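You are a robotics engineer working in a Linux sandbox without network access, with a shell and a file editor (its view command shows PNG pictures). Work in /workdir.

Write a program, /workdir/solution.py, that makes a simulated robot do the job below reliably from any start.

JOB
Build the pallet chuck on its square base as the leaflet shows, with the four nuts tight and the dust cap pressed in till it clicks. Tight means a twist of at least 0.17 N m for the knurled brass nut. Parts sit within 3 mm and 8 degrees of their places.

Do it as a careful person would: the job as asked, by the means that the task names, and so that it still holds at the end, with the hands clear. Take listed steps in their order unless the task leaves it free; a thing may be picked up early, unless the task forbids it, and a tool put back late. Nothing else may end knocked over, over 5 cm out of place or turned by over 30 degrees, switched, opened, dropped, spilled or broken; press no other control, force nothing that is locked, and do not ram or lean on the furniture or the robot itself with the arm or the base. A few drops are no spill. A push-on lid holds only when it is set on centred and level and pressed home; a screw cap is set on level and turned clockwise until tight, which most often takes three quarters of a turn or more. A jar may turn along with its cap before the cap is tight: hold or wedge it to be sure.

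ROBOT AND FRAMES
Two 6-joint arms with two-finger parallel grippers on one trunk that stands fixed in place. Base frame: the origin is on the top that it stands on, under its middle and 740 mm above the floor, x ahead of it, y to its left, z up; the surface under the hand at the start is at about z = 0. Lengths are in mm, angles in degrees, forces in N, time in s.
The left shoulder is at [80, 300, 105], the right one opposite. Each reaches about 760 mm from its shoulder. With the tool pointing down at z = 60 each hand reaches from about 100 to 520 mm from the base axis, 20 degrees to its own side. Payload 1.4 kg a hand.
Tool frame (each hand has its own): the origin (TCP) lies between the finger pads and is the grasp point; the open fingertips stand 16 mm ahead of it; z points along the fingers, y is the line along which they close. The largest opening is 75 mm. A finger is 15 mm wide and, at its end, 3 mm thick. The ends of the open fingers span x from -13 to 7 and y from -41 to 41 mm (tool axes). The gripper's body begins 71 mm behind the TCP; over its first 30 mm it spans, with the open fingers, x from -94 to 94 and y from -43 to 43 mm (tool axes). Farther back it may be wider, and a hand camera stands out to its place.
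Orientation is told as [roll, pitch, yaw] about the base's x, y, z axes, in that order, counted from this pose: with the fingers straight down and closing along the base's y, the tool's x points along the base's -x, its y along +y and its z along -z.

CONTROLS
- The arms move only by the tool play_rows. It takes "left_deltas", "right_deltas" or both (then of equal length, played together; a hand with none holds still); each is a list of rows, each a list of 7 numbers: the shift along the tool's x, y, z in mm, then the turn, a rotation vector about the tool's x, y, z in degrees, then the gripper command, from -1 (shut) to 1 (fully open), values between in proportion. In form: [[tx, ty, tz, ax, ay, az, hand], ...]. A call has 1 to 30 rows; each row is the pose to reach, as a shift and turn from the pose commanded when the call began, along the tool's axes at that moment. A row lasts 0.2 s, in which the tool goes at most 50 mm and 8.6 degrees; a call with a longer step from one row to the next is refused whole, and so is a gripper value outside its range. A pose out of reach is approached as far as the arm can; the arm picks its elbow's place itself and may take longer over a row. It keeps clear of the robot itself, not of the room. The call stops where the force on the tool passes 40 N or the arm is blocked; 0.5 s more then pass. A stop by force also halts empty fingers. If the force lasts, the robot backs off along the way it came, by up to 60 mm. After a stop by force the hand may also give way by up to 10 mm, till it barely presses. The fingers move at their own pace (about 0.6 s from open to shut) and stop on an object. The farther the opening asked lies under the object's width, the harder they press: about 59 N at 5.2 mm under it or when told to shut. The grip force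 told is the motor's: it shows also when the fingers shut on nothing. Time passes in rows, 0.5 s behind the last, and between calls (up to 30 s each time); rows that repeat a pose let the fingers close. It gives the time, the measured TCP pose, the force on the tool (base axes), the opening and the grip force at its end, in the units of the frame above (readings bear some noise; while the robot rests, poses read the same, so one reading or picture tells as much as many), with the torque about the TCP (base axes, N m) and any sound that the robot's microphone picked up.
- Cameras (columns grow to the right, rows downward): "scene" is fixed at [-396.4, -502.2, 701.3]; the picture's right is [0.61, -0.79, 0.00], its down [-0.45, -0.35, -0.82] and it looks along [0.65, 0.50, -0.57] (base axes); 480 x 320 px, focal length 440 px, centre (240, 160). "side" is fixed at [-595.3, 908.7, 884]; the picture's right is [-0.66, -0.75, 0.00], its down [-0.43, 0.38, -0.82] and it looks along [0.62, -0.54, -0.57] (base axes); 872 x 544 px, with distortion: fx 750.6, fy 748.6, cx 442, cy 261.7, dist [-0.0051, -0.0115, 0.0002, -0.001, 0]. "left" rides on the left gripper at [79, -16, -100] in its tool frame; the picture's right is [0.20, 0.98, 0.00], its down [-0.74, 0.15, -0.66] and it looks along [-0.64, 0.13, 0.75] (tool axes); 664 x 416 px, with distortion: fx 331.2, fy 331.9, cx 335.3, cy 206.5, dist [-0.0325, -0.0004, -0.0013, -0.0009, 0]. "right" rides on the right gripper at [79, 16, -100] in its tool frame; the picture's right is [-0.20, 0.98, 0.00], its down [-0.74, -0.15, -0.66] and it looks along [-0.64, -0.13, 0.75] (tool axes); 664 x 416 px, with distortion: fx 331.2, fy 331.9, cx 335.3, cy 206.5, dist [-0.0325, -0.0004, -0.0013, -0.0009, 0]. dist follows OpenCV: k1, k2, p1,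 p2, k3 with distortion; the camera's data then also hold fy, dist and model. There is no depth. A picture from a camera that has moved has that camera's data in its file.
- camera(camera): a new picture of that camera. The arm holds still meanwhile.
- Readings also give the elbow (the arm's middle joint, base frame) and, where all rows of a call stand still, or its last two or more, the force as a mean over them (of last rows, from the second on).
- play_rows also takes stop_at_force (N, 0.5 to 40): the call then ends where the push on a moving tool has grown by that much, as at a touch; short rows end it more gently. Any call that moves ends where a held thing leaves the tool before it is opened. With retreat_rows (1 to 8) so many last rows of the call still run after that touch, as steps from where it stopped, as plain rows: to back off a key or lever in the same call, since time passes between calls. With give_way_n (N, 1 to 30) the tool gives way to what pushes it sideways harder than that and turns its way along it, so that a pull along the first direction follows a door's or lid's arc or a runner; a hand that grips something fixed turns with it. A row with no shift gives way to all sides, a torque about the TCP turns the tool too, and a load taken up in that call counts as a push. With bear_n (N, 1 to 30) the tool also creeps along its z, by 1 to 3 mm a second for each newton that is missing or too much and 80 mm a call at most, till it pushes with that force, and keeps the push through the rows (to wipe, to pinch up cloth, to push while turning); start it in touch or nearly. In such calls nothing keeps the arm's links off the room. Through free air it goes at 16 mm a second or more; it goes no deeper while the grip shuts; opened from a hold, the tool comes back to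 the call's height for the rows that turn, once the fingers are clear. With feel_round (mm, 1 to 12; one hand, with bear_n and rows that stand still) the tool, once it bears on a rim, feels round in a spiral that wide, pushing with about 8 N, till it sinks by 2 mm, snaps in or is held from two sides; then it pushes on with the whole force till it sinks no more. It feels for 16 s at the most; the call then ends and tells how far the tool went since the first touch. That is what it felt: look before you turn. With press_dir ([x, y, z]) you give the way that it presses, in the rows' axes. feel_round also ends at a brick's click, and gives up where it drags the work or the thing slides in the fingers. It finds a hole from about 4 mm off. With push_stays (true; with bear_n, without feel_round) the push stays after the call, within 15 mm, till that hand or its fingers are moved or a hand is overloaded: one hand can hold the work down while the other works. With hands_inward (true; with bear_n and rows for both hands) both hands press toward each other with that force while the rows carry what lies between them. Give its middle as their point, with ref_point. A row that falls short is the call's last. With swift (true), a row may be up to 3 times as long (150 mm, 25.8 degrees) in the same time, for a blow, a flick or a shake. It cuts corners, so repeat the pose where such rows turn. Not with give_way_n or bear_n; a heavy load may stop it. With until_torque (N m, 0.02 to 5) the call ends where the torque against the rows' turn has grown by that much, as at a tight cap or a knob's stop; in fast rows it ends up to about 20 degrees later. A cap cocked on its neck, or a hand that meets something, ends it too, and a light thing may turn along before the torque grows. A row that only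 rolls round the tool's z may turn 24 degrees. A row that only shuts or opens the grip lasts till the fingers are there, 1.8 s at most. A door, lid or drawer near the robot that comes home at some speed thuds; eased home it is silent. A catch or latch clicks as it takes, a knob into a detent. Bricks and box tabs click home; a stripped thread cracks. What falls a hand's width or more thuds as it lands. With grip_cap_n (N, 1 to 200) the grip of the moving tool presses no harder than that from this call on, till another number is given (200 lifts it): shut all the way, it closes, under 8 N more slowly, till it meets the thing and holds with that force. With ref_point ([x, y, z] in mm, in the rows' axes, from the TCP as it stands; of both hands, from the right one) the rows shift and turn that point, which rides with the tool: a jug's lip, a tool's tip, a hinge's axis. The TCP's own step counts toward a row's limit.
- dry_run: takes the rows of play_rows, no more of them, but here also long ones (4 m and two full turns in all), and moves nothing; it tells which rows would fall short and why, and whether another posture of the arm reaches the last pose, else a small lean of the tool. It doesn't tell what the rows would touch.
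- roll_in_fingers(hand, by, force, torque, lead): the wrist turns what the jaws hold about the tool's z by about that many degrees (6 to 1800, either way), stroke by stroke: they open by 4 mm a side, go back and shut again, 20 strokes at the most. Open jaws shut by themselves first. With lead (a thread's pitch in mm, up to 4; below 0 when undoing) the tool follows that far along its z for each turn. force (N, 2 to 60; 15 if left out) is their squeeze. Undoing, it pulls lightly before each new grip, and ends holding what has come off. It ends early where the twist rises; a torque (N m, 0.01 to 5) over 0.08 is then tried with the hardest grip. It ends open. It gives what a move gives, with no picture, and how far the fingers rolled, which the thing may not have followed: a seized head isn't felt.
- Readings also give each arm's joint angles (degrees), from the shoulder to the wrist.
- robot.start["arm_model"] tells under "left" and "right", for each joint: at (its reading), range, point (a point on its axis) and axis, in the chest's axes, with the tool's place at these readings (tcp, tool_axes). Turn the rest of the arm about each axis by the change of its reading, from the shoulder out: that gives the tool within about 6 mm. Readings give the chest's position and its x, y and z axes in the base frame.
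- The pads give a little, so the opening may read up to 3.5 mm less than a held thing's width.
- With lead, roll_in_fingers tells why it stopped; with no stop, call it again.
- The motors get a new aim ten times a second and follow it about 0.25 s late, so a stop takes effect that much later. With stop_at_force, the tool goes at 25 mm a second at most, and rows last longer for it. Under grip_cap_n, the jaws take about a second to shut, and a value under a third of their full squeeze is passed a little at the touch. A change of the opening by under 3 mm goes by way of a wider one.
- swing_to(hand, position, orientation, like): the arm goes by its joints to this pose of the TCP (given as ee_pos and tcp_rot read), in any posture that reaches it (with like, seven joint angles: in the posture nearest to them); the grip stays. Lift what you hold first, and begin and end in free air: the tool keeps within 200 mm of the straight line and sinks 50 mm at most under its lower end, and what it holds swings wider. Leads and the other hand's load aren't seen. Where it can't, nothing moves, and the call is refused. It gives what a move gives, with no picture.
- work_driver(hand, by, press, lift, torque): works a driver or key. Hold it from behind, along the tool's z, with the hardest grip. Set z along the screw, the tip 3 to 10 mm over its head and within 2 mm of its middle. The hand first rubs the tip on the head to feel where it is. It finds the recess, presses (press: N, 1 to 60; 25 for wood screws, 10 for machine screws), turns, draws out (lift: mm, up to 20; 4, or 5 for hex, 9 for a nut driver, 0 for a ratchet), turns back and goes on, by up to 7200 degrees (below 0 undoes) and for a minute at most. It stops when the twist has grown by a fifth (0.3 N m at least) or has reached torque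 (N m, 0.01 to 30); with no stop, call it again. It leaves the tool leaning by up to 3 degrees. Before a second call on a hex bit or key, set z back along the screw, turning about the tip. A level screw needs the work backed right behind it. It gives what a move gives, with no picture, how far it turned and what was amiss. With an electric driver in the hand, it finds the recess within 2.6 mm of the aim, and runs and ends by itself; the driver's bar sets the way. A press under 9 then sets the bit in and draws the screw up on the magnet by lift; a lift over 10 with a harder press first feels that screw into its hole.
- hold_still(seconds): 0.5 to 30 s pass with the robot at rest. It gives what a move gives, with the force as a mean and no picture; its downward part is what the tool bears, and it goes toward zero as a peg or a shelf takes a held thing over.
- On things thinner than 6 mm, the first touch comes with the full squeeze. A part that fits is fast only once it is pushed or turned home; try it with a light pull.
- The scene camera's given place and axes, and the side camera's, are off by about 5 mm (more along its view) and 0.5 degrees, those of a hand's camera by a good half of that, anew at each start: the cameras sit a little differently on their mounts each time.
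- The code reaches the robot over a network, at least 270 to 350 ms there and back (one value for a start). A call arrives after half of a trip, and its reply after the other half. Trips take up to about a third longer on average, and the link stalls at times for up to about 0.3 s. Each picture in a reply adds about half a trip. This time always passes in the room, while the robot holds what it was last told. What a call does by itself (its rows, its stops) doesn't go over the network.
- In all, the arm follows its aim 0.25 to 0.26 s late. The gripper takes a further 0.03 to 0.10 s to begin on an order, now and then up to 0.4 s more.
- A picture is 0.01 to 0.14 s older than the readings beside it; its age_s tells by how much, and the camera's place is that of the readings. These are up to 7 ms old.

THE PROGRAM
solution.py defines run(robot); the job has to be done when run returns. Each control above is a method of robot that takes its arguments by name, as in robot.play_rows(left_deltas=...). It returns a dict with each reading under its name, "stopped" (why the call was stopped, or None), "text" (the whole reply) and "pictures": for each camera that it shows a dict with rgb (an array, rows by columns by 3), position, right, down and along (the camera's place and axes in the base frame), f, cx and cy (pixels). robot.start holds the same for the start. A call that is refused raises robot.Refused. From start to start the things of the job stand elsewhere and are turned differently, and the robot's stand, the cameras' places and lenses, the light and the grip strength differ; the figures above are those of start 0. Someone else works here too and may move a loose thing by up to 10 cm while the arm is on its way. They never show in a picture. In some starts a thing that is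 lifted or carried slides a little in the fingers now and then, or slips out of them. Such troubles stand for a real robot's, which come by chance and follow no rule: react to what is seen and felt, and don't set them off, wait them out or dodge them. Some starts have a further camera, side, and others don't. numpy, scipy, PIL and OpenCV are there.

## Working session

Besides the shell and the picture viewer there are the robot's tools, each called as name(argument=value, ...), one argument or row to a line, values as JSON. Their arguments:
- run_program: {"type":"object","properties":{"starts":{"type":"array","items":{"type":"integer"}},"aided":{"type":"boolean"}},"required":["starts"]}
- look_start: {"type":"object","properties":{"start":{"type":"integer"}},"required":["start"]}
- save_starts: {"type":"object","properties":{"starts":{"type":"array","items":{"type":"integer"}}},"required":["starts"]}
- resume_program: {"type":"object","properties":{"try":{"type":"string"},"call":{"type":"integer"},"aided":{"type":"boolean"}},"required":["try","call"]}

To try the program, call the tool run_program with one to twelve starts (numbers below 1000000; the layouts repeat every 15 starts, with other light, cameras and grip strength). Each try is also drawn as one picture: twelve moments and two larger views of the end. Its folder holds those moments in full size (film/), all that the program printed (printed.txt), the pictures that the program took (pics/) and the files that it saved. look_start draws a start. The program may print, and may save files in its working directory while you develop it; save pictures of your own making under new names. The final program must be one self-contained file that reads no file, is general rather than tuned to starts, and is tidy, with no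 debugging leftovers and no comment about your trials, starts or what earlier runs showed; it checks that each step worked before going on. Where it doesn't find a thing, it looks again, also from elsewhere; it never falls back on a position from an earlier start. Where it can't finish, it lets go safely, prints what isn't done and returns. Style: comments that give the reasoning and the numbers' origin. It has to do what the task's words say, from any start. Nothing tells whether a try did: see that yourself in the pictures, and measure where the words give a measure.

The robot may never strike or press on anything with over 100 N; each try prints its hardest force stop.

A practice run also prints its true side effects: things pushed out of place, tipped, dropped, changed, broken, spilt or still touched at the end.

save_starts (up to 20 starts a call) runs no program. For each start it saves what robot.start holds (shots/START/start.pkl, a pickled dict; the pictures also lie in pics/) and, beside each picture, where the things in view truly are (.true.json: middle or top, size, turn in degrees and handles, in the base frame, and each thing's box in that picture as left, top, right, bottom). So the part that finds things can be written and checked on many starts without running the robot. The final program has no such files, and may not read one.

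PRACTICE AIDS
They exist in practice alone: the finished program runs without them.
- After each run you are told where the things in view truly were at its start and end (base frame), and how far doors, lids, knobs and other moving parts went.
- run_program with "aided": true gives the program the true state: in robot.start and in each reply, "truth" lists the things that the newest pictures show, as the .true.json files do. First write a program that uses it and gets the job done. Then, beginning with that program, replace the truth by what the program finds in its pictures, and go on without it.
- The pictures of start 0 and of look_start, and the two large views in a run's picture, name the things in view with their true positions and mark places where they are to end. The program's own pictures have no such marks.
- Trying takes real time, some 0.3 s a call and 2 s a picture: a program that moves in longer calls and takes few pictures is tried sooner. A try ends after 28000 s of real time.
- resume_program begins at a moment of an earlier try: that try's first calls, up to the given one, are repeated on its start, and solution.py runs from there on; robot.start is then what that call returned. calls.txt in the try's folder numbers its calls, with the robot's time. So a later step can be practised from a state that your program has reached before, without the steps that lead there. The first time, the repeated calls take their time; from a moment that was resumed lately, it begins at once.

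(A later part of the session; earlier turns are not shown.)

```bash
cd /workdir && cat src/d_arm.py
```

```text
# ---------------------------------------------------------------------------------- arms

class Linkage:
    """Closed-form kinematics of one arm, with the sizes from the robot's arm model.

    A posture q is (swing, shoulder, elbow, wrist pitch, wrist lean, roll). It is zero with
    the upper arm upright, the forearm ahead and the fingers down; the joints turn about
    z, y, y, y, x and z. Points in the arm's plane are complex: height + i * reach.
    """
    AXES = np.eye(3)[[2, 1, 1, 1, 0, 2]]
    ZERO = np.array([0., 0., 90., 90., 90., 0.])  # the joints' readings in that posture

    def __init__(self, model, chest):
        real = [i for i, axis in enumerate(model['axis']) if any(axis)]
        at, limits, points, axes = (np.array(model[key], float)[real]
                                    for key in ('at', 'range', 'point', 'axis'))
        moved, joints, signs = shift(*chest), [], []
        for point, axis, angle, own in zip(points, axes, self.ZERO - at, self.AXES):
            joints.append(apply(moved, point))
            signs.append(np.sign(moved[:3, :3] @ axis @ own))
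            moved = moved @ about(point, turn(*unit(axis) * angle))
        self.limits = np.sort((limits - self.ZERO[:, None]) * np.array(signs)[:, None]).T
        self.limits[0, 2] = -62  # the elbow is straight, and so of no use, at -76
        self.foot = joints[0] * [1, 1, 0]
        wrist = np.r_[joints[5][:2], joints[4][2]]  # where the last two axes cross
        self.hand = shift(*apply(moved, model['tcp']) - wrist) @ DOWN
        plane = [complex(p[2], p[0] - self.foot[0]) for p in (*joints[1:4], wrist)]
        self.links = np.diff(plane, prepend=0)

    def joints(self, q):
        """The shoulder, the elbow, the wrist's pitch joint and the wrist's centre."""
        plane = np.cumsum(self.links * np.exp(1j * np.radians(np.cumsum([0, *q[1:4]]))))
        swing = math.radians(q[0])
        return self.foot + np.array([plane.imag * math.cos(swing),
                                     plane.imag * math.sin(swing), plane.real]).T

    def forward(self, q):
        pose = turn(z=q[0]) @ turn(y=q[1] + q[2] + q[3]) @ turn(x=q[4]) @ turn(z=q[5])
        pose[:3, 3] = self.joints(q)[3]
        return pose @ self.hand

    def inverse(self, pose):
        """The elbow-up posture, whatever the joints' limits; None if it is too far."""
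        wrist = pose @ inv(self.hand)
        x, y, z = wrist[:3, 3] - self.foot
        swing = bearing((x, y))
        rest = turn(z=-swing) @ wrist
        pitch = math.atan2(rest[0, 2], rest[2, 2])
        mount, upper, fore, last = self.links
        span = complex(z, math.hypot(x, y)) - mount - last * cmath.exp(1j * pitch)
        cosine = (abs(span) ** 2 + abs(upper) ** 2 - abs(fore) ** 2) / (2 * abs(span * upper))
        if abs(cosine) >= 1:
            return None
        shoulder = cmath.phase(span / upper) - math.acos(cosine)
        forearm = cmath.phase((span - upper * cmath.exp(1j * shoulder)) / fore)
        return np.array([swing, *np.degrees([
            shoulder, forearm - shoulder, pitch - forearm,
            -math.asin(max(-1, min(1, rest[1, 2]))), math.atan2(rest[1, 0], rest[1, 1])])])

    def margin(self, q):
        """How far a posture is from the nearest joint limit."""
        return -90. if q is None else min((q - self.limits[0]).min(), (self.limits[1] - q).min())


class Flaws:
    """How an arm truly lies, given its motors' posture. Its numbers are fitted to pictures."""
    # Usual value and spread of: the six joints' zeros, the sag of the four joints that bear
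    # weight, the swing's backlash, the foot's shift and tilt, the fingertips' shift, and
    # the camera's turn about them.
    USUAL, SPREAD = np.array(
        [(0, .5), (0, .8), (0, 1), (0, 3), (0, 2), (0, 3), (.3, .3), (.25, .4), (.6, .5), (.75, .4),
         (.1, .05), (0, 1.5), (0, 1.5), (1, 1.5), (0, .25), (-.65, .35),
         (0, .6), (0, .6), (-.7, 1), (0, .3), (0, .3), (0, .3)]).T

    def __init__(self, linkage, home, numbers):
        self.linkage, self.home, self.numbers = linkage, home, numbers
        self.zeros, self.sags, self.backlash, foot, tilt, tips, camera = np.split(
            numbers, [6, 10, 11, 14, 16, 19])
        self.foot, self.tips, self.camera = turn(*tilt), shift(*tips), turn(*camera)
        # The reading of the TCP's place is right in the home posture.
        off = linkage.forward(home) - self.tool(home)
        self.foot = shift(*off[:3, 3] + foot) @ self.foot

    def changed(self, change):
        return Flaws(self.linkage, self.home, self.numbers + change)

    def bends(self, q):
        """By how much each joint is off: sag goes with the level lever of what it bears."""
        upper, fore, hand, lean, roll = np.radians([*np.cumsum(q[1:4]), *q[4:]])
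        wrist = -math.sin(hand) - .1 * math.cos(roll)
        elbow = math.cos(fore - .24) + .3 * wrist
        levers = (.9 * math.sin(upper) + .55 * elbow, elbow, wrist,
                  .2 * math.sin(roll) - math.sin(lean))
        return self.zeros + [0, *self.sags * levers, 0]

    def tool(self, q, slack=0.):
        """slack, from -1 to 1, is where the swing's motor stands in its backlash."""
        q = q + self.bends(q)
        q[:1] -= slack * self.backlash
        return self.foot @ self.linkage.forward(q) @ self.tips

    def posture(self, tool):
        """The motors' posture for a true pose of the tool, or None if it is out of reach."""
        true = self.linkage.inverse(inv(self.foot) @ tool @ inv(self.tips))
        if true is None:
            return None
        q = true - self.bends(true - self.bends(true))
        return q if self.linkage.margin(q) > 1 else None


class Arm:
    """One arm with its camera. Callers deal in true poses of the tool, or in postures."""

    def __init__(self, robot, name, sounds):
        self.robot, self.name, self.reply, self.sounds = robot, name, robot.start, sounds
        self.side = 1 if name == 'left' else -1
        self.linkage = Linkage(robot.start['arm_model'][name], robot.start['chest position'])
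        self.q = self.aim = self.linkage.inverse(self.read())  # as read, and as commanded
        self.flaws = Flaws(self.linkage, self.q, Flaws.USUAL)
        self.slack, self.hang = 0., np.zeros(6)
        self.in_step = True  # whether aim is just what the robot holds as its command
        self.asked, self.force = 75., 200  # the opening and the squeeze that the fingers are told
        self.held = None  # the Thing in the fingers, with its pose in the tool frame
        self.caution = 0.  # by how much elbow_room has proved too generous
        self.find_camera(robot.start['pictures'][name])

    def read(self):
        pose = shift(*self.reply[self.name + '_ee_pos'])
        pose[:3, :3] = Rotation.from_euler('xyz', self.reply[self.name + '_tcp_rot'],
                                           degrees=True).as_matrix()
        return pose @ DOWN

    @property
    def tool(self):
        return self.flaws.tool(self.q, self.slack)

    @property
    def opening(self):
        return self.reply[self.name + '_gripper_width']

    @property
    def push(self):
        return self.reply[self.name + '_wrist_force'][2]

    @property
    def twist(self):
        """The torque against a clockwise turn, in N m."""
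        return self.reply[self.name + '_moment'][2]

    def find_camera(self, picture):
        """The camera sits up to 7 mm off its given place; the open fingers show where."""
        given = shift(*picture['position'])
        given[:3, :3] = Rotation.from_matrix(
            np.transpose([picture[axis] for axis in ('right', 'down', 'along')])).as_matrix()
        view = View(picture, inv(self.read()) @ given)
        rows = np.array([(*a + (b - a) * t, *unit(b - a), 1)
                         for line in fingers(FINGER, self.opening) for a, b in zip(line, line[1:])
                         for t in np.linspace(0, 1, int(3 + norm(b - a) / 3.5))[1:-1]])
        shifts = np.vstack([square(10, .75).reshape(-1, 3) + z * UP for z in range(-14, 15, 2)])
        shifts = shifts @ view.pose[:3, :3].T
        scores = view.agreement(rows, np.eye(4), shifts, cv2.GaussianBlur(view.grain, (0, 0), 1.5))
        seen, _ = view.align(rows, shift(*shifts[scores.argmax()]), (8, 8, 8, .5, .5, .5),
                             (6, 4, 3, 2, 2))
        self.mount = view.pose = shift(*-seen[:3, 3]) @ view.pose
        view.block_hand(0)
        self.window = view  # in the tool frame: what shows past the shut fingers

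    def camera(self, q, slack, flaws):
        return flaws.tool(q, slack) @ flaws.camera @ self.mount

    def look(self):
        picture = self.robot.camera(camera=self.name)['pictures'][self.name]
        view = View(picture, self.mount, self.window.wood)
        view.block_hand(self.opening)
        view.shot = Shot(self, self.q, self.slack)
        view.pose = view.shot.pose()
        return view

    def note(self, reply):
        """Takes in the readings of a reply."""
        self.reply, before = reply, self.q
        self.sounds += re.findall(r'\b(click|snap|pop)', reply['text'])
        q = self.linkage.inverse(self.read())
        self.q = self.aim if q is None else q
        self.slack = np.clip(self.slack + (self.q[0] - before[0]) / .1, -1, 1)

    def steps(self, postures, pace=45, sweep=8):
        """Postures from the first to the last, near enough to each other to be rows."""
        steps = []
        for a, b in zip(postures, postures[1:]):
            poses = [self.linkage.forward(q) for q in np.linspace(a, b, 6)]
            sixes = 5 * np.array([between(*pair) for pair in zip(poses, poses[1:])])
            count = max(norm(sixes[:, :3], axis=1).max() / pace,
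                        norm(sixes[:, 3:], axis=1).max() / sweep)
            steps += list(np.linspace(a, b, 2 + int(count))[1:])
        return steps

    def play(self, postures, pace=45, swift=False):
        """Goes through postures; pace is the way per row."""
        steps = self.steps([self.aim, *postures], pace, 25 if swift else 8)
        for begin in range(0, len(steps), 30):
            start, some = self.linkage.forward(self.aim), steps[begin:begin + 30]
            rows = [[*map(float, between(start, self.linkage.forward(q))),
                     float(self.asked / 37.5 - 1)] for q in some]
            try:
                reply = self.robot.play_rows(**{self.name + '_deltas': rows},
                                             grip_cap_n=self.force, swift=swift)
            except self.robot.Refused as refusal:
                raise Trouble(f'a move was refused: {refusal}') from None
            self.aim = some[-1]
            self.note(reply)
            if reply['stopped'] or 'out of reach' in reply['text']:
                self.aim, self.in_step = self.q, False
                if 'meet the robot' in reply['text']:
                    self.caution = min(self.caution + 3, 9)
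                raise Trouble(f'the {self.name} arm stopped: {reply["stopped"] or "out of reach"}')

    def fall_in_step(self):
        """Rows count from the last command, which a stop changes; swing_to sets it anew."""
        pose = self.linkage.forward(self.aim)
        angles = Rotation.from_matrix((pose @ DOWN)[:3, :3]).as_euler('xyz', degrees=True)
        try:
            self.note(self.robot.swing_to(
                hand=self.name, position=pose[:3, 3].tolist(), orientation=angles.tolist(),
                like=list(self.reply[self.name + '_joint angles'])))
            self.in_step = True
        except self.robot.Refused:
            pass  # the command is only a little off, and the next journey tries again

    def reach(self, tool):
        q = self.flaws.posture(tool)
        if q is None:
            raise Trouble(f'{tool[:3, 3].round()} is out of the {self.name} arm\'s reach')
        return q

    def elbow_room(self, q, opening):
        """How much nearer the hand may come to the robot, to about 5 mm. The distances
        that the robot keeps are read off its dry runs: from the gripper's body, its camera
        and its fingers to the upper arm's axis and to a slab inside each arm's foot."""
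        shoulder, elbow = self.linkage.joints(q)[:2]
        points = apply(self.linkage.forward(q), [(-40, 0, -84), (82, -18 * self.side, -145),
                                                 (-2, opening / 2, 3), (-2, -opening / 2, 3)])
        along, upper = unit(elbow - shoulder), points - shoulder
        upper -= np.outer(np.maximum(upper @ along, 0), along)
        feet = np.maximum(abs(abs(points) - abs(self.linkage.foot)) - [10, 80, 53], 0)
        gaps = norm([upper, feet], axis=2) - [[118, 68, 56, 56], [102, 32, 39, 39]]
        return gaps.min() - self.caution

    def eased(self, tool):
        """The posture for a pose in free air. If it takes that, the fingers are tilted
        outward to reach it, and the hand is moved outward to keep off the arm."""
        out = unit((tool[:3, 3] - self.linkage.foot) * [1, 1, 0])
        for way in range(0, 150, 5):
            tilted = (self.flaws.posture(shift(*out * way) @ about(
                tool[:3, 3], turn(*np.cross(out, UP) * tilt)) @ tool) for tilt in range(0, 50, 3))
            q = next((q for q in tilted if q is not None), None)
            if q is None or self.elbow_room(q, max(self.opening, self.asked)) > 10:
                return q
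        return None

    def perch(self, swing, radius, roll, z=170):
        """The posture with the fingers down at a place given from the arm's own foot."""
        return self.eased(shift(*self.linkage.foot) @ turn(z=swing) @ shift(radius, 0, z)
                          @ turn(z=roll) @ DOWN)

    def hang_free(self):
        """Notes by how much the arm, with its load, hangs off its command in free air."""
        self.hang = self.aim - self.q

    def line(self, tool, pace=20):
        """Goes straight to a pose. What the arm now lies off its command is made up for, but
        only 4 mm more than in free air: more is no friction but a touch, and would press."""
        start = self.tool
        six = between(start, tool)
        lag = self.linkage.forward(self.aim) - self.linkage.forward(self.q + self.hang)
        trim = self.hang + (self.aim - self.q - self.hang) * 4 / max(4, norm(lag[:3, 3]))
        trim[:1] += self.slack * self.flaws.backlash
        shares = np.linspace(0, 1, 2 + int(max(norm(six[:3]) / 12, norm(six[3:]) / 7)))[1:-1]
        way = [self.flaws.posture(start @ step(six * share)) for share in shares]
        self.play([q + trim for q in way + [self.reach(tool)] * 2 if q is not None], pace)

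    def settle(self, tool, tolerance):
        """The joints stick and slip by a millimetre, so corrects till the readings agree."""
        for tries in range(7):
            if norm((tool - self.tool)[:3, 3] * [1, 1, .4]) < tolerance * (1 + tries / 8):
                break
            self.line(tool)

    def rub(self, tool, radius):
        """Circles round a pose in a widening spiral. Sideways the arm is as soft as
        0.2 N/mm, so a part that finds its hole meanwhile stays in it."""
        way = [self.flaws.posture(shift(*apply(turn(z=45 * i), (radius * min(1, .3 + i / 18), 0, 0)))
                                  @ tool) for i in range(20)] + [self.reach(tool)] * 2
        self.play([q + self.hang for q in way if q is not None])

    def grip(self, opening, force=200):
        self.asked, self.force = min(opening, 75.), force
        self.play([self.aim])

    def lift(self, rise):
        """Slowly up; but in one go after a stop, as rows that end too near the robot are void."""
        q = self.eased(shift(z=rise) @ self.tool)
        if q is not None and self.in_step:
            self.line(self.flaws.tool(q), 9)
        elif q is not None:
            self.play([q])

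    def let_go(self):
        """Takes the strain off first, or the arm would spring aside as the fingers open."""
        self.hang = np.zeros(6)
        if self.asked == 0:
            self.play([self.q], 8)
            self.held = None
            self.grip(self.opening + 5)
        self.lift(25)


class Shot:
    """Where an arm stood for a picture."""

    def __init__(self, arm, q, slack):
        self.arm, self.q, self.slack = arm, q, slack
        back = inv(self.pose())
        # How the camera moves, in its own frame, with a hundredth of each of the flaws.
        self.nudges = np.array([back @ arm.camera(q, slack, arm.flaws.changed(change))
                                for change in .01 * np.eye(len(Flaws.USUAL))])

    def pose(self):
        return self.arm.camera(self.q, self.slack, self.arm.flaws)
```

```bash
cd /workdir && cat src/e_bench.py
```

```text
# --------------------------------------------------------------------------------- bench

# Swing, radius and roll of the left arm's views; with the right arm's mirrored ones they
# cover all that the arms can reach.
SURVEY = [(40, 150, 0), (40, 250, 60), (20, 350, 60), (20, 350, 0), (0, 350, 100),
          (-20, 350, 100), (-70, 300, 0), (-20, 300, -100), (-10, 350, -100)]
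PARKED = 55, 210, 0
# The robot's own fixed parts: the camera pole with its foot, and the arms' feet.
FIXTURES = Shape(Prism(1, 0, 75, 48), Prism(1, 0, 600, 30), Prism(1, 120, 600, 60, 0, -45, -45),
                 *(Prism(1, 0, 140, 42, 0, 60, y) for y in (300, -300)))


class Thing:
    """A part at one place, with the fits that saw it there."""

    def __init__(self, kind, pose):
        self.kind, self.pose, self.sightings = kind, pose, []
        self.rests = pose[2, 3]  # its true height; the pose takes on the cameras' errors

    @property
    def solid(self):
        return self.kind.shape, self.pose

    @property
    def fallen(self):
        return tilt_of(self.pose) > 45

    def gap(self, pose):
        return norm(self.pose[:2, 3] - pose[:2, 3])

    def note(self, view, fit):
        self.sightings.append((view.shot, inv(view.pose) @ fit.pose, fit.weight))


@lru_cache
def hand_points(arm, opening):
    """Points on the gripper's surface, its camera and its wrist, in the tool frame."""
    outline = np.array([(8.6, 23, -55), (8.3, 6.4, -14), (7.5, 3, 16), (7.5, 0, 16), (-5.4, 0, 16),
                        (-49.6, 1.4, -38), (-49.6, 14, -38), (-5.4, 3, 16)])
    finger = np.vstack([np.linspace(a, b, 2 + int(norm(b - a) / 5))
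                        for a, b in zip(outline, outline[1:])])
    palm = [(x, y, z) for x in range(-94, 7, 25) for y in range(-50, 51, 25) for z in (-66, -105)]
    camera = [arm.mount[:3, 3] + (x, y, z) for x, z in ((-15, -5), (12, 14), (32, -8))
              for y in (-22, 0, 22)]
    wrist = [(x, y, z) for x in (-80, -8) for y in (-36, 36) for z in (-170, -250)]
    return np.vstack([*fingers(finger, opening), palm, camera, wrist])


class Bench:
    """The two arms and what they know of the things on the top."""
    CELL, CORNER = 6, np.array([-150, -840, 0])  # of the grid that holds the clutter
    SPAN = 600  # the parts lie within 500 of the base, the next workplace's from 650 on

    def __init__(self, robot):
        self.sounds = []  # of catches that took or let go
        self.arms = Arm(robot, 'left', self.sounds), Arm(robot, 'right', self.sounds)
        self.active, self.goal = self.arms[0], self.arms[0].q  # the arm at work, and where
        self.base = None
        self.last_seen = None  # where a part got out of sight
        self.loose = []  # parts that stand on the top
        self.fitted = []  # parts on the base, with their poses in its frame
        self.landmarks = []  # all things as they once stood, for the arms' calibration
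        self.clutter = None  # each grid cell's distance from things that are not parts
        self.bare = None  # where the bare top was seen

    def built(self, without=None):
        return Stack([(BASE.shape, np.eye(4))]
                     + [thing.solid for thing in self.fitted if thing is not without])

    def solids(self, without=None):
        solids = [thing.solid for thing in self.loose if thing is not without]
        return solids + ([(self.built(without), self.base.pose)] if self.base else [])

    def off_clutter(self, points):
        cells = np.moveaxis(points - self.CORNER, -1, 0) / self.CELL
        return map_coordinates(self.clutter, cells, order=1, mode='nearest')

    def clearance(self, points, without=None):
        """How far each point is from all that stands on the top."""
        gaps = Stack([(FIXTURES, np.eye(4)), *self.solids(without)]).distance(points)
        return gaps if self.clutter is None else np.minimum(gaps, self.off_clutter(points))

    def travel(self, arm, goal):
        """Up, across and down to a posture, no higher than it takes to pass over all."""
        if goal is None:
            raise Trouble(f'the {arm.name} arm does not reach that far')
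        if arm is not self.active:
            self.park(self.active)
        self.active, self.goal = arm, goal
        self.cross(arm, goal)

    def park(self, arm):
        self.cross(arm, arm.perch(PARKED[0] * arm.side, *PARKED[1:]))

    def cross(self, arm, goal):
        body = hand_points(arm, max(arm.opening, arm.asked))
        if arm.held:
            body = np.vstack([body, apply(arm.held.pose, arm.held.kind.shape.rims[::2, :3])])
        ends, ways = (arm.flaws.tool(arm.aim), arm.flaws.tool(goal)), []
        for z in range(int(min(end[2, 3] for end in ends)), 230, 12):
            up, down = ([arm.eased(shift(z=rise) @ end) for rise in
                         np.arange(z - end[2, 3], 1, -35)[::-1]] for end in ends)
            up, down = ([end] + [q for q in leg if q is not None]
                        for end, leg in ((arm.aim, up), (goal, down)))
            points = np.array([apply(arm.flaws.tool(q), body) for q in
                               [up[-1], *arm.steps([up[-1], down[-1]], 15)]])
            # Loose parts are up to 34 high, and may have been moved unseen.
            gap = min(self.clearance(points).min(), points[..., 2].min() - 24, 16)
            ways.append((gap - z / 100, gap, up, down))
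            if gap == 16:
                break
        _, gap, up, down = max(ways, key=first)
        if gap < 0:
            raise Trouble(f'the {arm.name} arm has no clear way')
        if not arm.in_step:
            arm.play(up)
            arm.fall_in_step()
            up = up[-1:]
        # The arm follows a row late, so corners and the end are held for one.
        arm.play(up[1:] + up[1:][-1:] + down[-1:] + down[::-1] + [goal])
        if norm((arm.tool - ends[1])[:3, 3]) > 25:  # sag and friction make 10 at the most
            raise Trouble(f'something holds the {arm.name} arm back')
        arm.hang_free()

    # ---- finding things

    def calibrate(self, rounds=1, doubt=1.):
        """Fits the arms' flaws and the landmarks' places to all sightings at once."""
        size = len(Flaws.USUAL)
        for _ in range(rounds):
            normal = np.diag(np.tile(Flaws.SPREAD, 2) ** -2)
            slope = normal @ np.concatenate([a.flaws.numbers - Flaws.USUAL for a in self.arms])
            system, moves = np.c_[normal, slope], []
            for thing in self.landmarks:
                own = sum(self.equations(thing, *seen, doubt) for seen in thing.sightings)
                move = np.linalg.solve(own[:3, :3] + 1e-6 * np.eye(3), own[:3, 3:])
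                system += own[3:, 3:] - own[3:, :3] @ move  # with the thing's place eliminated
                moves.append(move)
            change = -np.linalg.solve(system[:, :-1], system[:, -1])
            for arm, own in zip(self.arms, (change[:size], change[size:])):
                arm.flaws = arm.flaws.changed(own)
            for thing, move in zip(self.landmarks, moves):
                x, y, yaw = -move @ np.r_[change, 1]
                thing.pose = thing.pose @ shift(x, y) @ turn(z=yaw)

    def equations(self, thing, shot, seen, weight, doubt):
        """A sighting's normal equations in the thing's x, y and yaw and both arms' flaws."""
        size, pose = len(Flaws.USUAL), shot.pose() @ seen
        yaw = yaw_of(pose) - yaw_of(thing.pose)
        same = turn(z=yaw - (wrap(yaw, thing.kind.period) if thing.kind.period else 0))
        nudges = inv(seen) @ shot.nudges @ seen / .01
        table = np.zeros((6, 2 * size + 4))
        table[:2, :2], table[5, 2] = -same[:2, :2].T, -1
        column = 3 + size * self.arms.index(shot.arm)
        table[:, column:column + size] = np.c_[
            nudges[:, :3, 3], np.degrees(nudges[:, [2, 0, 1], [1, 2, 0]])].T
        table[:, -1] = miss = between(thing.pose @ same, pose)
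        # Shiny, rounded edges are found less exactly than the base's and the cover's.
        doubt *= 1 if thing.kind in (BASE, COVER) else 2.5
        noise = doubt * np.array([.45, .45, .45, .12, .12, .12 if thing.kind.period else 99])
        weight = np.linalg.inv(np.linalg.inv(weight + 1e-4 * np.eye(6)) + np.diag(noise ** 2))
        return table[:, :-1].T @ weight @ table / (1 + miss @ weight @ miss / 9)

    def viewpoint(self, arm, target, roll):
        """The nearest clear posture with this roll that has the target's surroundings in view."""
        probes = square(60, 30).reshape(-1, 3) + target
        way, options = target - arm.linkage.foot, []
        for radius in range(160, 401 if self.clutter is None else 501, 40):
            for swing in bearing(way) + np.arange(-36, 37, 9):
                q = arm.perch(swing, radius, roll, 160)
                if q is not None and abs(swing) < 95:
                    points = apply(inv(arm.flaws.tool(q)), probes)
                    shown = sample(arm.window.open, arm.window.project(points[None])).mean()
                    options.append((shown - norm(points[12] - arm.mount[:3, 3]) / 600, q))
        body = hand_points(arm, 0)
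        for _, q in sorted(options, key=lambda option: -option[0]):
            if self.clearance(apply(arm.flaws.tool(q), body)).min() > 30:
                return q
        return None

    def tour(self, arm, postures):
        """A picture from each of the postures that the arm can get to."""
        for q in postures:
            arm.asked = 0 if arm.held else 2  # shut fingers hide the least
            try:
                self.travel(arm, q)
            except Trouble as trouble:
                if arm.held:
                    raise
                print(f'Leaving out a view: {trouble}.')
                say('SKIP', trouble, q)  # dev
            else:
                yield arm.look()

    def circle(self, arm, target, rolls):
        return self.tour(arm, (self.viewpoint(arm, target, roll * arm.side) for roll in rolls))

    def sweep(self, aside=0):
        """Pictures of the whole top; aside shifts all views, to see it from elsewhere."""
        return [view for arm in self.arms for view in self.tour(arm, [
            arm.perch((swing + aside) * arm.side, radius, roll * arm.side)
            for swing, radius, roll in SURVEY])]

    def spot_base(self, view):
        """Looks for the base with a camera that may be off by 30 mm and 7 degrees."""
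        eye = view.pose[:3, 3]
        where = (self.base.pose[:3, 3], 90) if self.base else (eye * [1, 1, 0], 450)
        for spot, _ in view.spots(BASE, *where)[:3]:
            ray = spot + 32 * UP - eye
            poses = [shift(*spot + ray * z / ray[2]) @ turn(z=yaw)
                     for z in (-30, -15, 0, 15, 30) for yaw in range(0, 180, 15)]
            fit = view.search(BASE.shape, poses, square(9, 1.5), (20, 20, 20, 5, 5, 8),
                              tries=4, reaches=(8, 8, 6, 4, 3, 2))
            fit = max((view.fit(BASE.shape, fit.pose @ turn(z=yaw), (20, 20, 20, 5, 5, 8),
                                reaches=(6, 4, 3, 2, 2)) for yaw in (0, 90)),
                      key=lambda fit: fit.score)  # only the pockets tell these two apart
            if fit.score > .6 and fit.shown > .45:
                if not self.base:
                    self.base = Thing(BASE, upright(fit.pose, 0))
                    self.landmarks.append(self.base)
                self.base.note(view, fit)
                self.calibrate(2, doubt=20)
                self.calibrate(2)
                return

    def survey(self):
        """Finds the base, calibrates the arms on it, and then maps all else."""
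        views = []
        for aside in (0, 15, -12):
            for view in leaf_through(self.sweep(aside)):
                self.spot_base(view)
                views.append(view)
            if self.base:
                break
        else:
            raise Hopeless('the base is nowhere to be seen')
        for arm in self.arms[::-1]:
            middle = self.base.pose[:3, 3] + 30 * UP
            for view in leaf_through(self.circle(arm, middle, (-90, -30, 30, 90))):
                self.spot_base(view)
                views.append(view)
        for _ in range(2):  # the parts found first sharpen the calibration for the second go
            self.loose, self.landmarks = [], [self.base]
            self.gather(views, KINDS[1:])
            self.calibrate(3)
        self.chart(views)
        say('SURVEY', [sum(s[0].arm is a for s in self.base.sightings) for a in self.arms], 'missing', [(k.name, self.missing(k)) for k in KINDS[1:] if self.missing(k)], [(t.kind.name[:3], *t.pose[:2, 3].round().astype(int), len(t.sightings)) for t in [self.base] + self.loose])  # dev

    def missing(self, kind):
        return kind.count - sum(thing.kind is kind for thing in self.loose + self.fitted)

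    def forget(self, thing):
        self.loose.remove(thing)
        self.last_seen = thing.pose[:3, 3]

    def gather(self, views, kinds):
        """Adds the parts of these kinds that show best in the views."""
        candidates, finds = [], {kind.name: [] for kind in kinds}
        for view in leaf_through(views):
            for kind in kinds:
                finds[kind.name] += [(merit, fit, view) for merit, fit in view.detect(kind)
                                     if self.base.gap(fit.pose) < self.SPAN]
        for kind in kinds:
            found = sorted(finds[kind.name], key=first, reverse=True)
            while found:
                thing, best = Thing(kind, upright(found[0][1].pose, kind.rests)), {}
                for merit, fit, view in found:
                    if thing.gap(fit.pose) < 9 and view not in best:
                        best[view] = merit
                        thing.note(view, fit)
                found = [entry for entry in found if thing.gap(entry[1].pose) >= 9]
                merit = sum(merit ** 2 for merit in list(best.values())[:3])
                if merit > .3:
                    candidates.append((merit, thing))
        for merit, thing in self.cross_check(candidates, views):
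            if self.missing(thing.kind) and not any(
                    self.overlap(thing, other) for other in [self.base] + self.loose):
                self.loose.append(thing)
                self.landmarks.append(thing)

    @staticmethod
    def cross_check(candidates, views):
        """Sifts and ranks (merit, thing): what only looks like a part, as a tray's corner
        does, fails to do so in most of the views near it."""
        scores = {thing: [] for _, thing in candidates}
        for view in leaf_through(views):
            for thing, own in scores.items():
                far = norm(view.pose[:3, 3] - thing.pose[:3, 3])
                if far < 560 and view.edges(*thing.solid)[1] > .6:
                    fit = view.tinted(thing.kind).search(thing.kind.shape, [thing.pose],
                                                         square(4, 1), (2, 2, 1, .4, .4, 5))
                    own.append((far, fit.score))
        checked = [(np.median([score for _, score in sorted(scores[thing])[:5]] or .4),
                    merit, thing) for merit, thing in candidates]
        return sorted([(merit * score ** 2, thing) for score, merit, thing in checked
                       if score > .3], key=first, reverse=True)

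    @staticmethod
    def overlap(one, other):
        small, large = sorted((one, other), key=lambda thing: thing.kind.shape.radius)
        middle = apply(inv(large.pose), small.pose[:3, 3]) * [1, 1, 0] + 4 * UP
        # The base's brass air fittings stand out by 13 mm and look like nuts.
        return large.kind.shape.distance(middle) < .6 * small.kind.shape.radius + (
            8 if large.kind is BASE else 2)

    def suspects(self, kind, views, middle, half, levels):
        """The places round a point whose colours suit a lost part, best first."""
        _, inner, outer, colour = kind.bands[0]
        beyond = max(kind.shape.radius, kind.shape.height / 2) + 8
        bands = (0, inner, outer, colour), (0, beyond, beyond + 8, '-' + colour)
        points = np.array([square(half, 3) + (*middle[:2], z) for z in levels])
        likeness, seen = 0, 1
        for view in leaf_through(views):
            likeness += np.array([view.likeness(bands, level, 3) for level in points])
            seen += np.array([sample(view.open, view.project(level)) for level in points])
        for level, own in zip(points, likeness):
            borne = (level[..., 2] < 25) | (self.clearance(level) < beyond)
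            own *= borne & self.vacant(kind, level, 3)
            own[self.off_clutter(level) < 1] /= 2  # it has all colours
        likeness /= seen
        while likeness.max() > .08:
            spot = points.reshape(-1, 3)[likeness.argmax()]
            likeness[norm(points - spot, axis=-1) < beyond] = 0
            yield spot

    def vacant(self, kind, points, room):
        """Whether a part seen with its middle at a point is not just a known look-alike."""
        known = Stack([*self.solids(), (FITTINGS, self.base.pose)])
        return (known.distance(points) > room) | (kind.count == 1)

    def hunt(self, kind, near, seats):
        """The pose of a lost part within a hand's span of a point, or None. It may lie on
        other things, or have fallen right into one of its seats."""
        arm = min(self.arms, key=lambda arm: norm(near - arm.linkage.foot))
        views = list(self.circle(arm, near, (-70, 0, 70)))
        spots = [apply(self.base.pose @ seat, kind.shape.middle) for seat in seats
                 if self.base.gap(shift(*near)) < 150]
        if views:
            spots += islice(self.suspects(kind, views, near, 150, range(6, 95, 8)), 8)
        panel, found = Panel(view.tinted(kind) for view in views), [(.36, None)]
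        for spot in spots:
            score, pose = panel.locate(kind, spot, self.solids())
            middle = apply(pose, [kind.shape.middle])
            say('  spot', spot, score, middle[0], tilt_of(pose), self.vacant(kind, middle, 0), self.off_clutter(middle * [1, 1, 0]))  # dev
            if self.vacant(kind, middle, 0):
                found.append((score - .12 * (self.off_clutter(middle * [1, 1, 0])[0] < 1), pose))
        for view in views: trace('hunt', view, [(kind.shape, max(found[1:], key=first, default=(0, shift(*near)))[1])])  # dev
        return max(found, key=first)[1]

    def chart(self, views):
        """Maps the clutter (trays, leaflets, the neighbour's things): all the space that no
        view saw through to the wood."""
        cells = self.CORNER + self.CELL * np.moveaxis(np.indices((170, 280, 1))[..., 0], 0, -1)
        heights = self.CELL * np.arange(50)
        taken = np.ones((*cells.shape[:2], len(heights)), bool)
        seen = np.zeros(cells.shape[:2], bool)
        for view in leaf_through(views):
            # The opening drops the small brown spots in the leaflet's drawings.
            wood = cv2.morphologyEx(cv2.medianBlur(view.colours['wood'], 5), cv2.MORPH_OPEN,
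                                    np.ones((9, 9))) * view.open
            seen |= sample(view.open, view.project(cells)) > .9
            for level, z in enumerate(heights[:16]):
                taken[..., level] &= sample(wood, view.project(cells + (z + 2) * UP)) < .6
        self.bare = ~taken[..., 0]
        ground = taken[..., 0] & seen
        for arm in self.arms:  # their feet stand on plates as thin as card
            ground &= (abs(cells - arm.linkage.foot)[..., :2] > [48, 112]).any(2)
        for thing in [self.base] + self.loose:
            near = thing.kind.shape.distance(apply(inv(thing.pose), cells) * [1, 1, 0] + 4 * UP)
            ground &= near > 14
            self.bare |= (near < 8) & (thing.kind is not SEAL)  # the seal's stand stays
        ground = cv2.morphologyEx(np.uint8(ground), cv2.MORPH_OPEN, np.ones((3, 3)))
        tops = self.CELL * np.logical_and.accumulate(taken, 2).sum(2) * ground
        tops = cv2.morphologyEx(np.float32(tops), cv2.MORPH_CLOSE, np.ones((5, 5)))
        # Things are lowest on the robot's side: the leaflet faces it and leans back by 28.
        rows = np.arange(len(tops))[:, None]
        depth = rows - np.maximum.accumulate(rows * self.bare)
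        depth = np.where(depth < rows, depth, distance_transform_edt(tops))  # off the top
        depth[np.flatnonzero(self.bare.sum(1) > 20)[-1]:] = len(tops)  # the wall behind it
        tops = np.minimum(tops, 25 + 1.9 * self.CELL * depth)
        self.clutter = np.full(taken.shape, np.inf, np.float32)
        for z in heights[heights < tops.max()]:
            level = np.float32(self.CELL * distance_transform_edt(tops <= z))[..., None]
            np.minimum(self.clutter, level ** 2 + np.float32(heights - z) ** 2, self.clutter)
        self.clutter = np.sqrt(np.minimum(self.clutter, 1e6))
```

```bash
cd /workdir && cat src/f_job.py
```

```text
# -------------------------------------------------------------------------------- planning

TIP = shift(7, 0, 16.5)  # the fingertips' corner on the camera's side, in the tool frame

# A step of the leaflet. seats: the parts' poses on the base. entry: the height at which a
# part first meets what guides it. The fingers close on `width`, `rim` beside the part's axis
# and with their tips `low` above its underside, and they squeeze with `force`.
Step = namedtuple('Step', 'kind seats entry width rim low force')
NUTS = Step(NUT, [shift(*xy, 76) for xy in STUDS], 81, 22, 0, 2, 30)
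CAPPING = Step(CAP, [shift(z=77)], 85, 22, 0, 11, 40)
STEPS = (
    Step(SEAL, [shift(z=22)], 32, 14.3, 41.7, 0, 30),
    Step(SPRING, [shift(*xy, 21.7) for xy in POCKETS], 32, 12, 0, 13, 30),
    Step(BARREL, [shift(z=26)], 32, 15, 41, 21, 200),
    Step(PISTON, [shift(z=47.3)], 60, 28, 0, 11, 200),
    Step(CAGE, [shift(z=57)], 72, 40, 0, 4, 40),
    Step(COVER, [shift(z=60.2)], 81, 58, 0, 11, 200),
    NUTS,
    Step(KEY, [turn(z=90 * i) @ shift(45, 0, 64.3) for i in range(4)], 70.3, 12, 0, 11, 40),
    CAPPING)

# take: the tool's pose in the thing's frame. seat: where that frame is to go, on the base.
Plan = namedtuple('Plan', 'cost arm thing take width seat')


class Planner(Bench):
    """Chooses the arm, the hold and the way."""
    BEARABLE = 150  # a plan that costs more has the hand 13 mm deep in something

    def __init__(self, robot):
        super().__init__(robot)
        self.shunned = []  # (arm, posture) in which the present part has given trouble

    @staticmethod
    def holds(step):
        """The ways to hold a part: (tool's pose in the part's frame, width, cost). Far
        places take fingers that are tilted outward, and those at an arm's foot inward."""
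        for tilt in (0, 8, 16, 24, 32, 38, -12, -24, -33, -40):
            low = step.low + 12.4 * math.sin(math.radians(max(0, -tilt)))  # the tip's width
            ahead = max(tilt / 12, -tilt / 30) - 7.5  # keeps the pads across the part's axis
            for yaw, rim in product((0, 90) if step.kind is KEY else [0], {step.rim, -step.rim}):
                yield (turn(z=yaw) @ shift(ahead, rim, low) @ turn(y=-tilt) @ DOWN @ inv(TIP),
                       20 if yaw else step.width, (tilt / 12) ** 2 + 2 * (tilt < 0))

    def strain(self, arm, tool, rise, opening, without):
        """What speaks against a pose of the tool that is come to from `rise` above."""
        low = arm.flaws.posture(tool)
        high = None if low is None else arm.flaws.posture(shift(z=rise) @ tool)
        if high is None:
            return math.inf
        margin = min(arm.linkage.margin(low), arm.linkage.margin(high))
        links = np.linspace(*arm.linkage.joints(low)[[0, 3], :2], 20)  # as seen from above
        room = min(arm.elbow_room(low, opening), arm.elbow_room(high, opening))
        body = hand_points(arm, opening)
        points = apply(tool, body)
        gaps = self.clearance(points, without)
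        far = body[:, 2] < -15  # away from the fingertips, the top itself is in the way too
        gaps[far] = np.minimum(gaps, points[:, 2])[far] - 5
        return (max(0, 8 - margin) ** 2 / 4 + max(0, 4 - gaps.min()) ** 2 / 2
                + (max(0, 18 - room) / 3) ** 2
                + (max(0, 105 - norm(links, axis=1).min()) / 8) ** 2  # the camera pole
                + (low[5] / 90) ** 2
                + (norm(tool[:2, 3] - arm.linkage.foot[:2]) / 450) ** 2
                + sum(8 * math.exp(-(norm(low - q) / 25) ** 2)
                      for other, q in self.shunned if other is arm))

    def plan(self, step, things, seats, rise, skews=(0,)):
        """The easiest way for one arm to bring one of the things to one of the seats."""
        period = step.kind.period or 15
        turns = [turn(z=yaw) for yaw in range(0, 360, period)]
        # The cover is square, but its ring may be gripped at any heading.
        headings = skews if step.kind is KEY else range(0, period, 15)
        seats, plans = [seat @ same for seat in seats for same in turns], []
        for arm, heading, (hold, width, cost) in product(self.arms, headings, self.holds(step)):
            hold, cost = turn(z=heading) @ hold, cost + abs(heading) / 3 * (step.kind is KEY)
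            take, thing, same = min(
                ((self.strain(arm, thing.pose @ same @ hold, 18, width + 14, thing), thing, same)
                 for thing in things for same in turns), key=first)
            if take < math.inf:
                put, seat = min(
                    ((self.strain(arm, self.base.pose @ seat @ hold, rise, width + 3, thing), seat)
                     for seat in seats), key=first)
                plans.append(Plan(cost + take + put, arm, thing, same @ hold, width,
                                  seat @ inv(same)))
        return min(plans, key=first, default=Plan(math.inf, *[None] * 5))

    def free_spots(self, kind, ideal, without=None):
        """A few bare places near a point that have room for a part, as poses on the base."""
        points = square(240, 12).reshape(-1, 3) + ideal * [1, 1, 0]
        cells = (points - self.CORNER).T[:2] / self.CELL
        room = np.minimum(self.clearance(points + 5 * UP, without), self.CELL * map_coordinates(
            distance_transform_edt(self.bare), cells, order=1)) - kind.shape.radius
        costs = norm((points - ideal)[:, :2], axis=1) - 6 * np.minimum(room, 30)
        costs[room < 5], spots = math.inf, []
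        while len(spots) < 6 and costs.min() < math.inf:
            spots.append(points[costs.argmin()])
            costs[norm(points - spots[-1], axis=1) < 60] = math.inf
        return [inv(self.base.pose) @ shift(*spot) for spot in spots]

    def route(self, step, things, seats, detour):
        """The plan for the next carry, and whether it ends on the base. A part that no one
        hold brings there with ease is first set down between the arms."""
        # The finger inside the seal meets the boss, so the seal is let go from there.
        seats = [upright(seat, step.entry) if step.kind is SEAL else seat for seat in seats]
        rise = self.passing(step) - seats[0][2, 3]
        direct = self.plan(step, things, seats, rise)
        routes = [(direct.cost, direct, True)]
        if direct.cost > 16 and detour:
            for spot in self.free_spots(step.kind, np.array([240, 0, 0])):
                # On this leg a key block may as well be taken askew, by its corners.
                there = self.plan(step, things, [spot], 30, skews=(0, -22, 22))
                onward = self.plan(step, [Thing(step.kind, self.base.pose @ spot)], seats, rise)
                routes.append((there.cost + onward.cost + 8, there, False))
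        cost, plan, final = min(routes, key=first)
        if cost > self.BEARABLE:
            raise Trouble(f'no arm can get at the {step.kind.name}')
        say('PLAN', step.kind.name, cost, direct.cost, final, plan.arm.name, plan.thing.pose[:2, 3], 180 - tilt_of(plan.take), plan.width)  # dev
        return plan, final

    def handy_spots(self, arm, kind, near, without=None):
        """Free places between a point and where an arm moves best, at all headings."""
        ideal = (near + arm.linkage.foot + [280, 0, 0]) / 2
        return [spot @ turn(z=yaw) for spot in self.free_spots(kind, ideal, without)
                for yaw in range(0, 360, 15)]

    def righting(self, thing):
        """The plan to stand a fallen part up. It is taken with the fingers tilted one way
        and set down with them tilted the other, as far as the top lets them; it tips the
        last 9 degrees by itself. Where there is no room for that, it is laid elsewhere first."""
        shape, plans = thing.kind.shape, []
        middle = apply(thing.pose, shape.middle)
        # Tilted fingers reach 9 below the point between their pads.
        z = max(middle[2], apply(thing.pose, shape.rims[:, :3])[:, 2].min() + 10)
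        ways = [(43, -38, 180), (-36, 45, 0)] + [
            (tilt, tilt, yaw) for tilt in (0, 20, 36, -30) for yaw in (0, 90)]
        for arm in self.arms:
            spots = self.handy_spots(arm, thing.kind, middle, thing)
            for end, (taken, given, yaw) in product((0, 180), ways):
                pose = about(middle, turn(z=end)) @ thing.pose  # either end may be its top
                level = shift(*(middle + 4 * pose[:3, 2])[:2], z - 2 * (taken == 0)) @ turn(
                    z=bearing(pose[:, 2]) + yaw)
                hold = inv(pose) @ level @ turn(y=-taken) @ DOWN @ shift(-1, 0, -10)
                stance = turn(y=taken - given) @ inv(level) @ pose
                _, ys, zs = apply(stance, shape.rims[:, :3]).T
                stance, width = shift(z=-zs.min()) @ stance, np.ptp(ys)
                take = self.strain(arm, pose @ hold, 18, width + 14, thing) + 25 * (taken == given)
                if spots and take < self.BEARABLE:
                    put, seat = min(((self.strain(arm, self.base.pose @ spot @ stance @ hold, 30,
                                                  width + 6, thing), spot @ stance)
                                     for spot in spots), key=first)
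                    plans.append((take + put, pose, Plan(take + put, arm, thing, hold, width, seat)))
        if not plans:
            raise Trouble(f'no arm can get at the fallen {thing.kind.name}')
        _, thing.pose, plan = min(plans, key=first)
        say('RIGHT', plan.cost, plan.arm.name, 180 - tilt_of(thing.pose @ plan.take), tilt_of(plan.seat), plan.width, (self.base.pose @ plan.seat)[:3, 3])  # dev
        return plan

    @staticmethod
    def passing(step):
        """The height at which a part arrives over its seat; rings stay above the studs."""
        return 91 if step.rim else step.entry + 12

    def stroke(self, nut):
        """The longest clockwise stroke round a nut: the arm, and its tool's poses on the nut."""
        strokes = []
        for arm, (hold, _, cost) in product(self.arms, self.holds(NUTS)):
            pose = self.base.pose @ upright(nut.pose, 70)
            ahead, takes = bearing(pose[:3, 3] - arm.linkage.foot) - yaw_of(pose), []
            for yaw in range(120, -121, -12):
                take = turn(z=ahead + yaw) @ hold
                takes = takes + [take] if self.strain(arm, pose @ take, 26, 36, nut) < 12 else []
                strokes.append((cost - len(takes), arm, takes))
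        _, arm, takes = min(strokes, key=first)
        if len(takes) < 3:
            raise Trouble('no arm has room to turn the nut')
        return arm, takes
```

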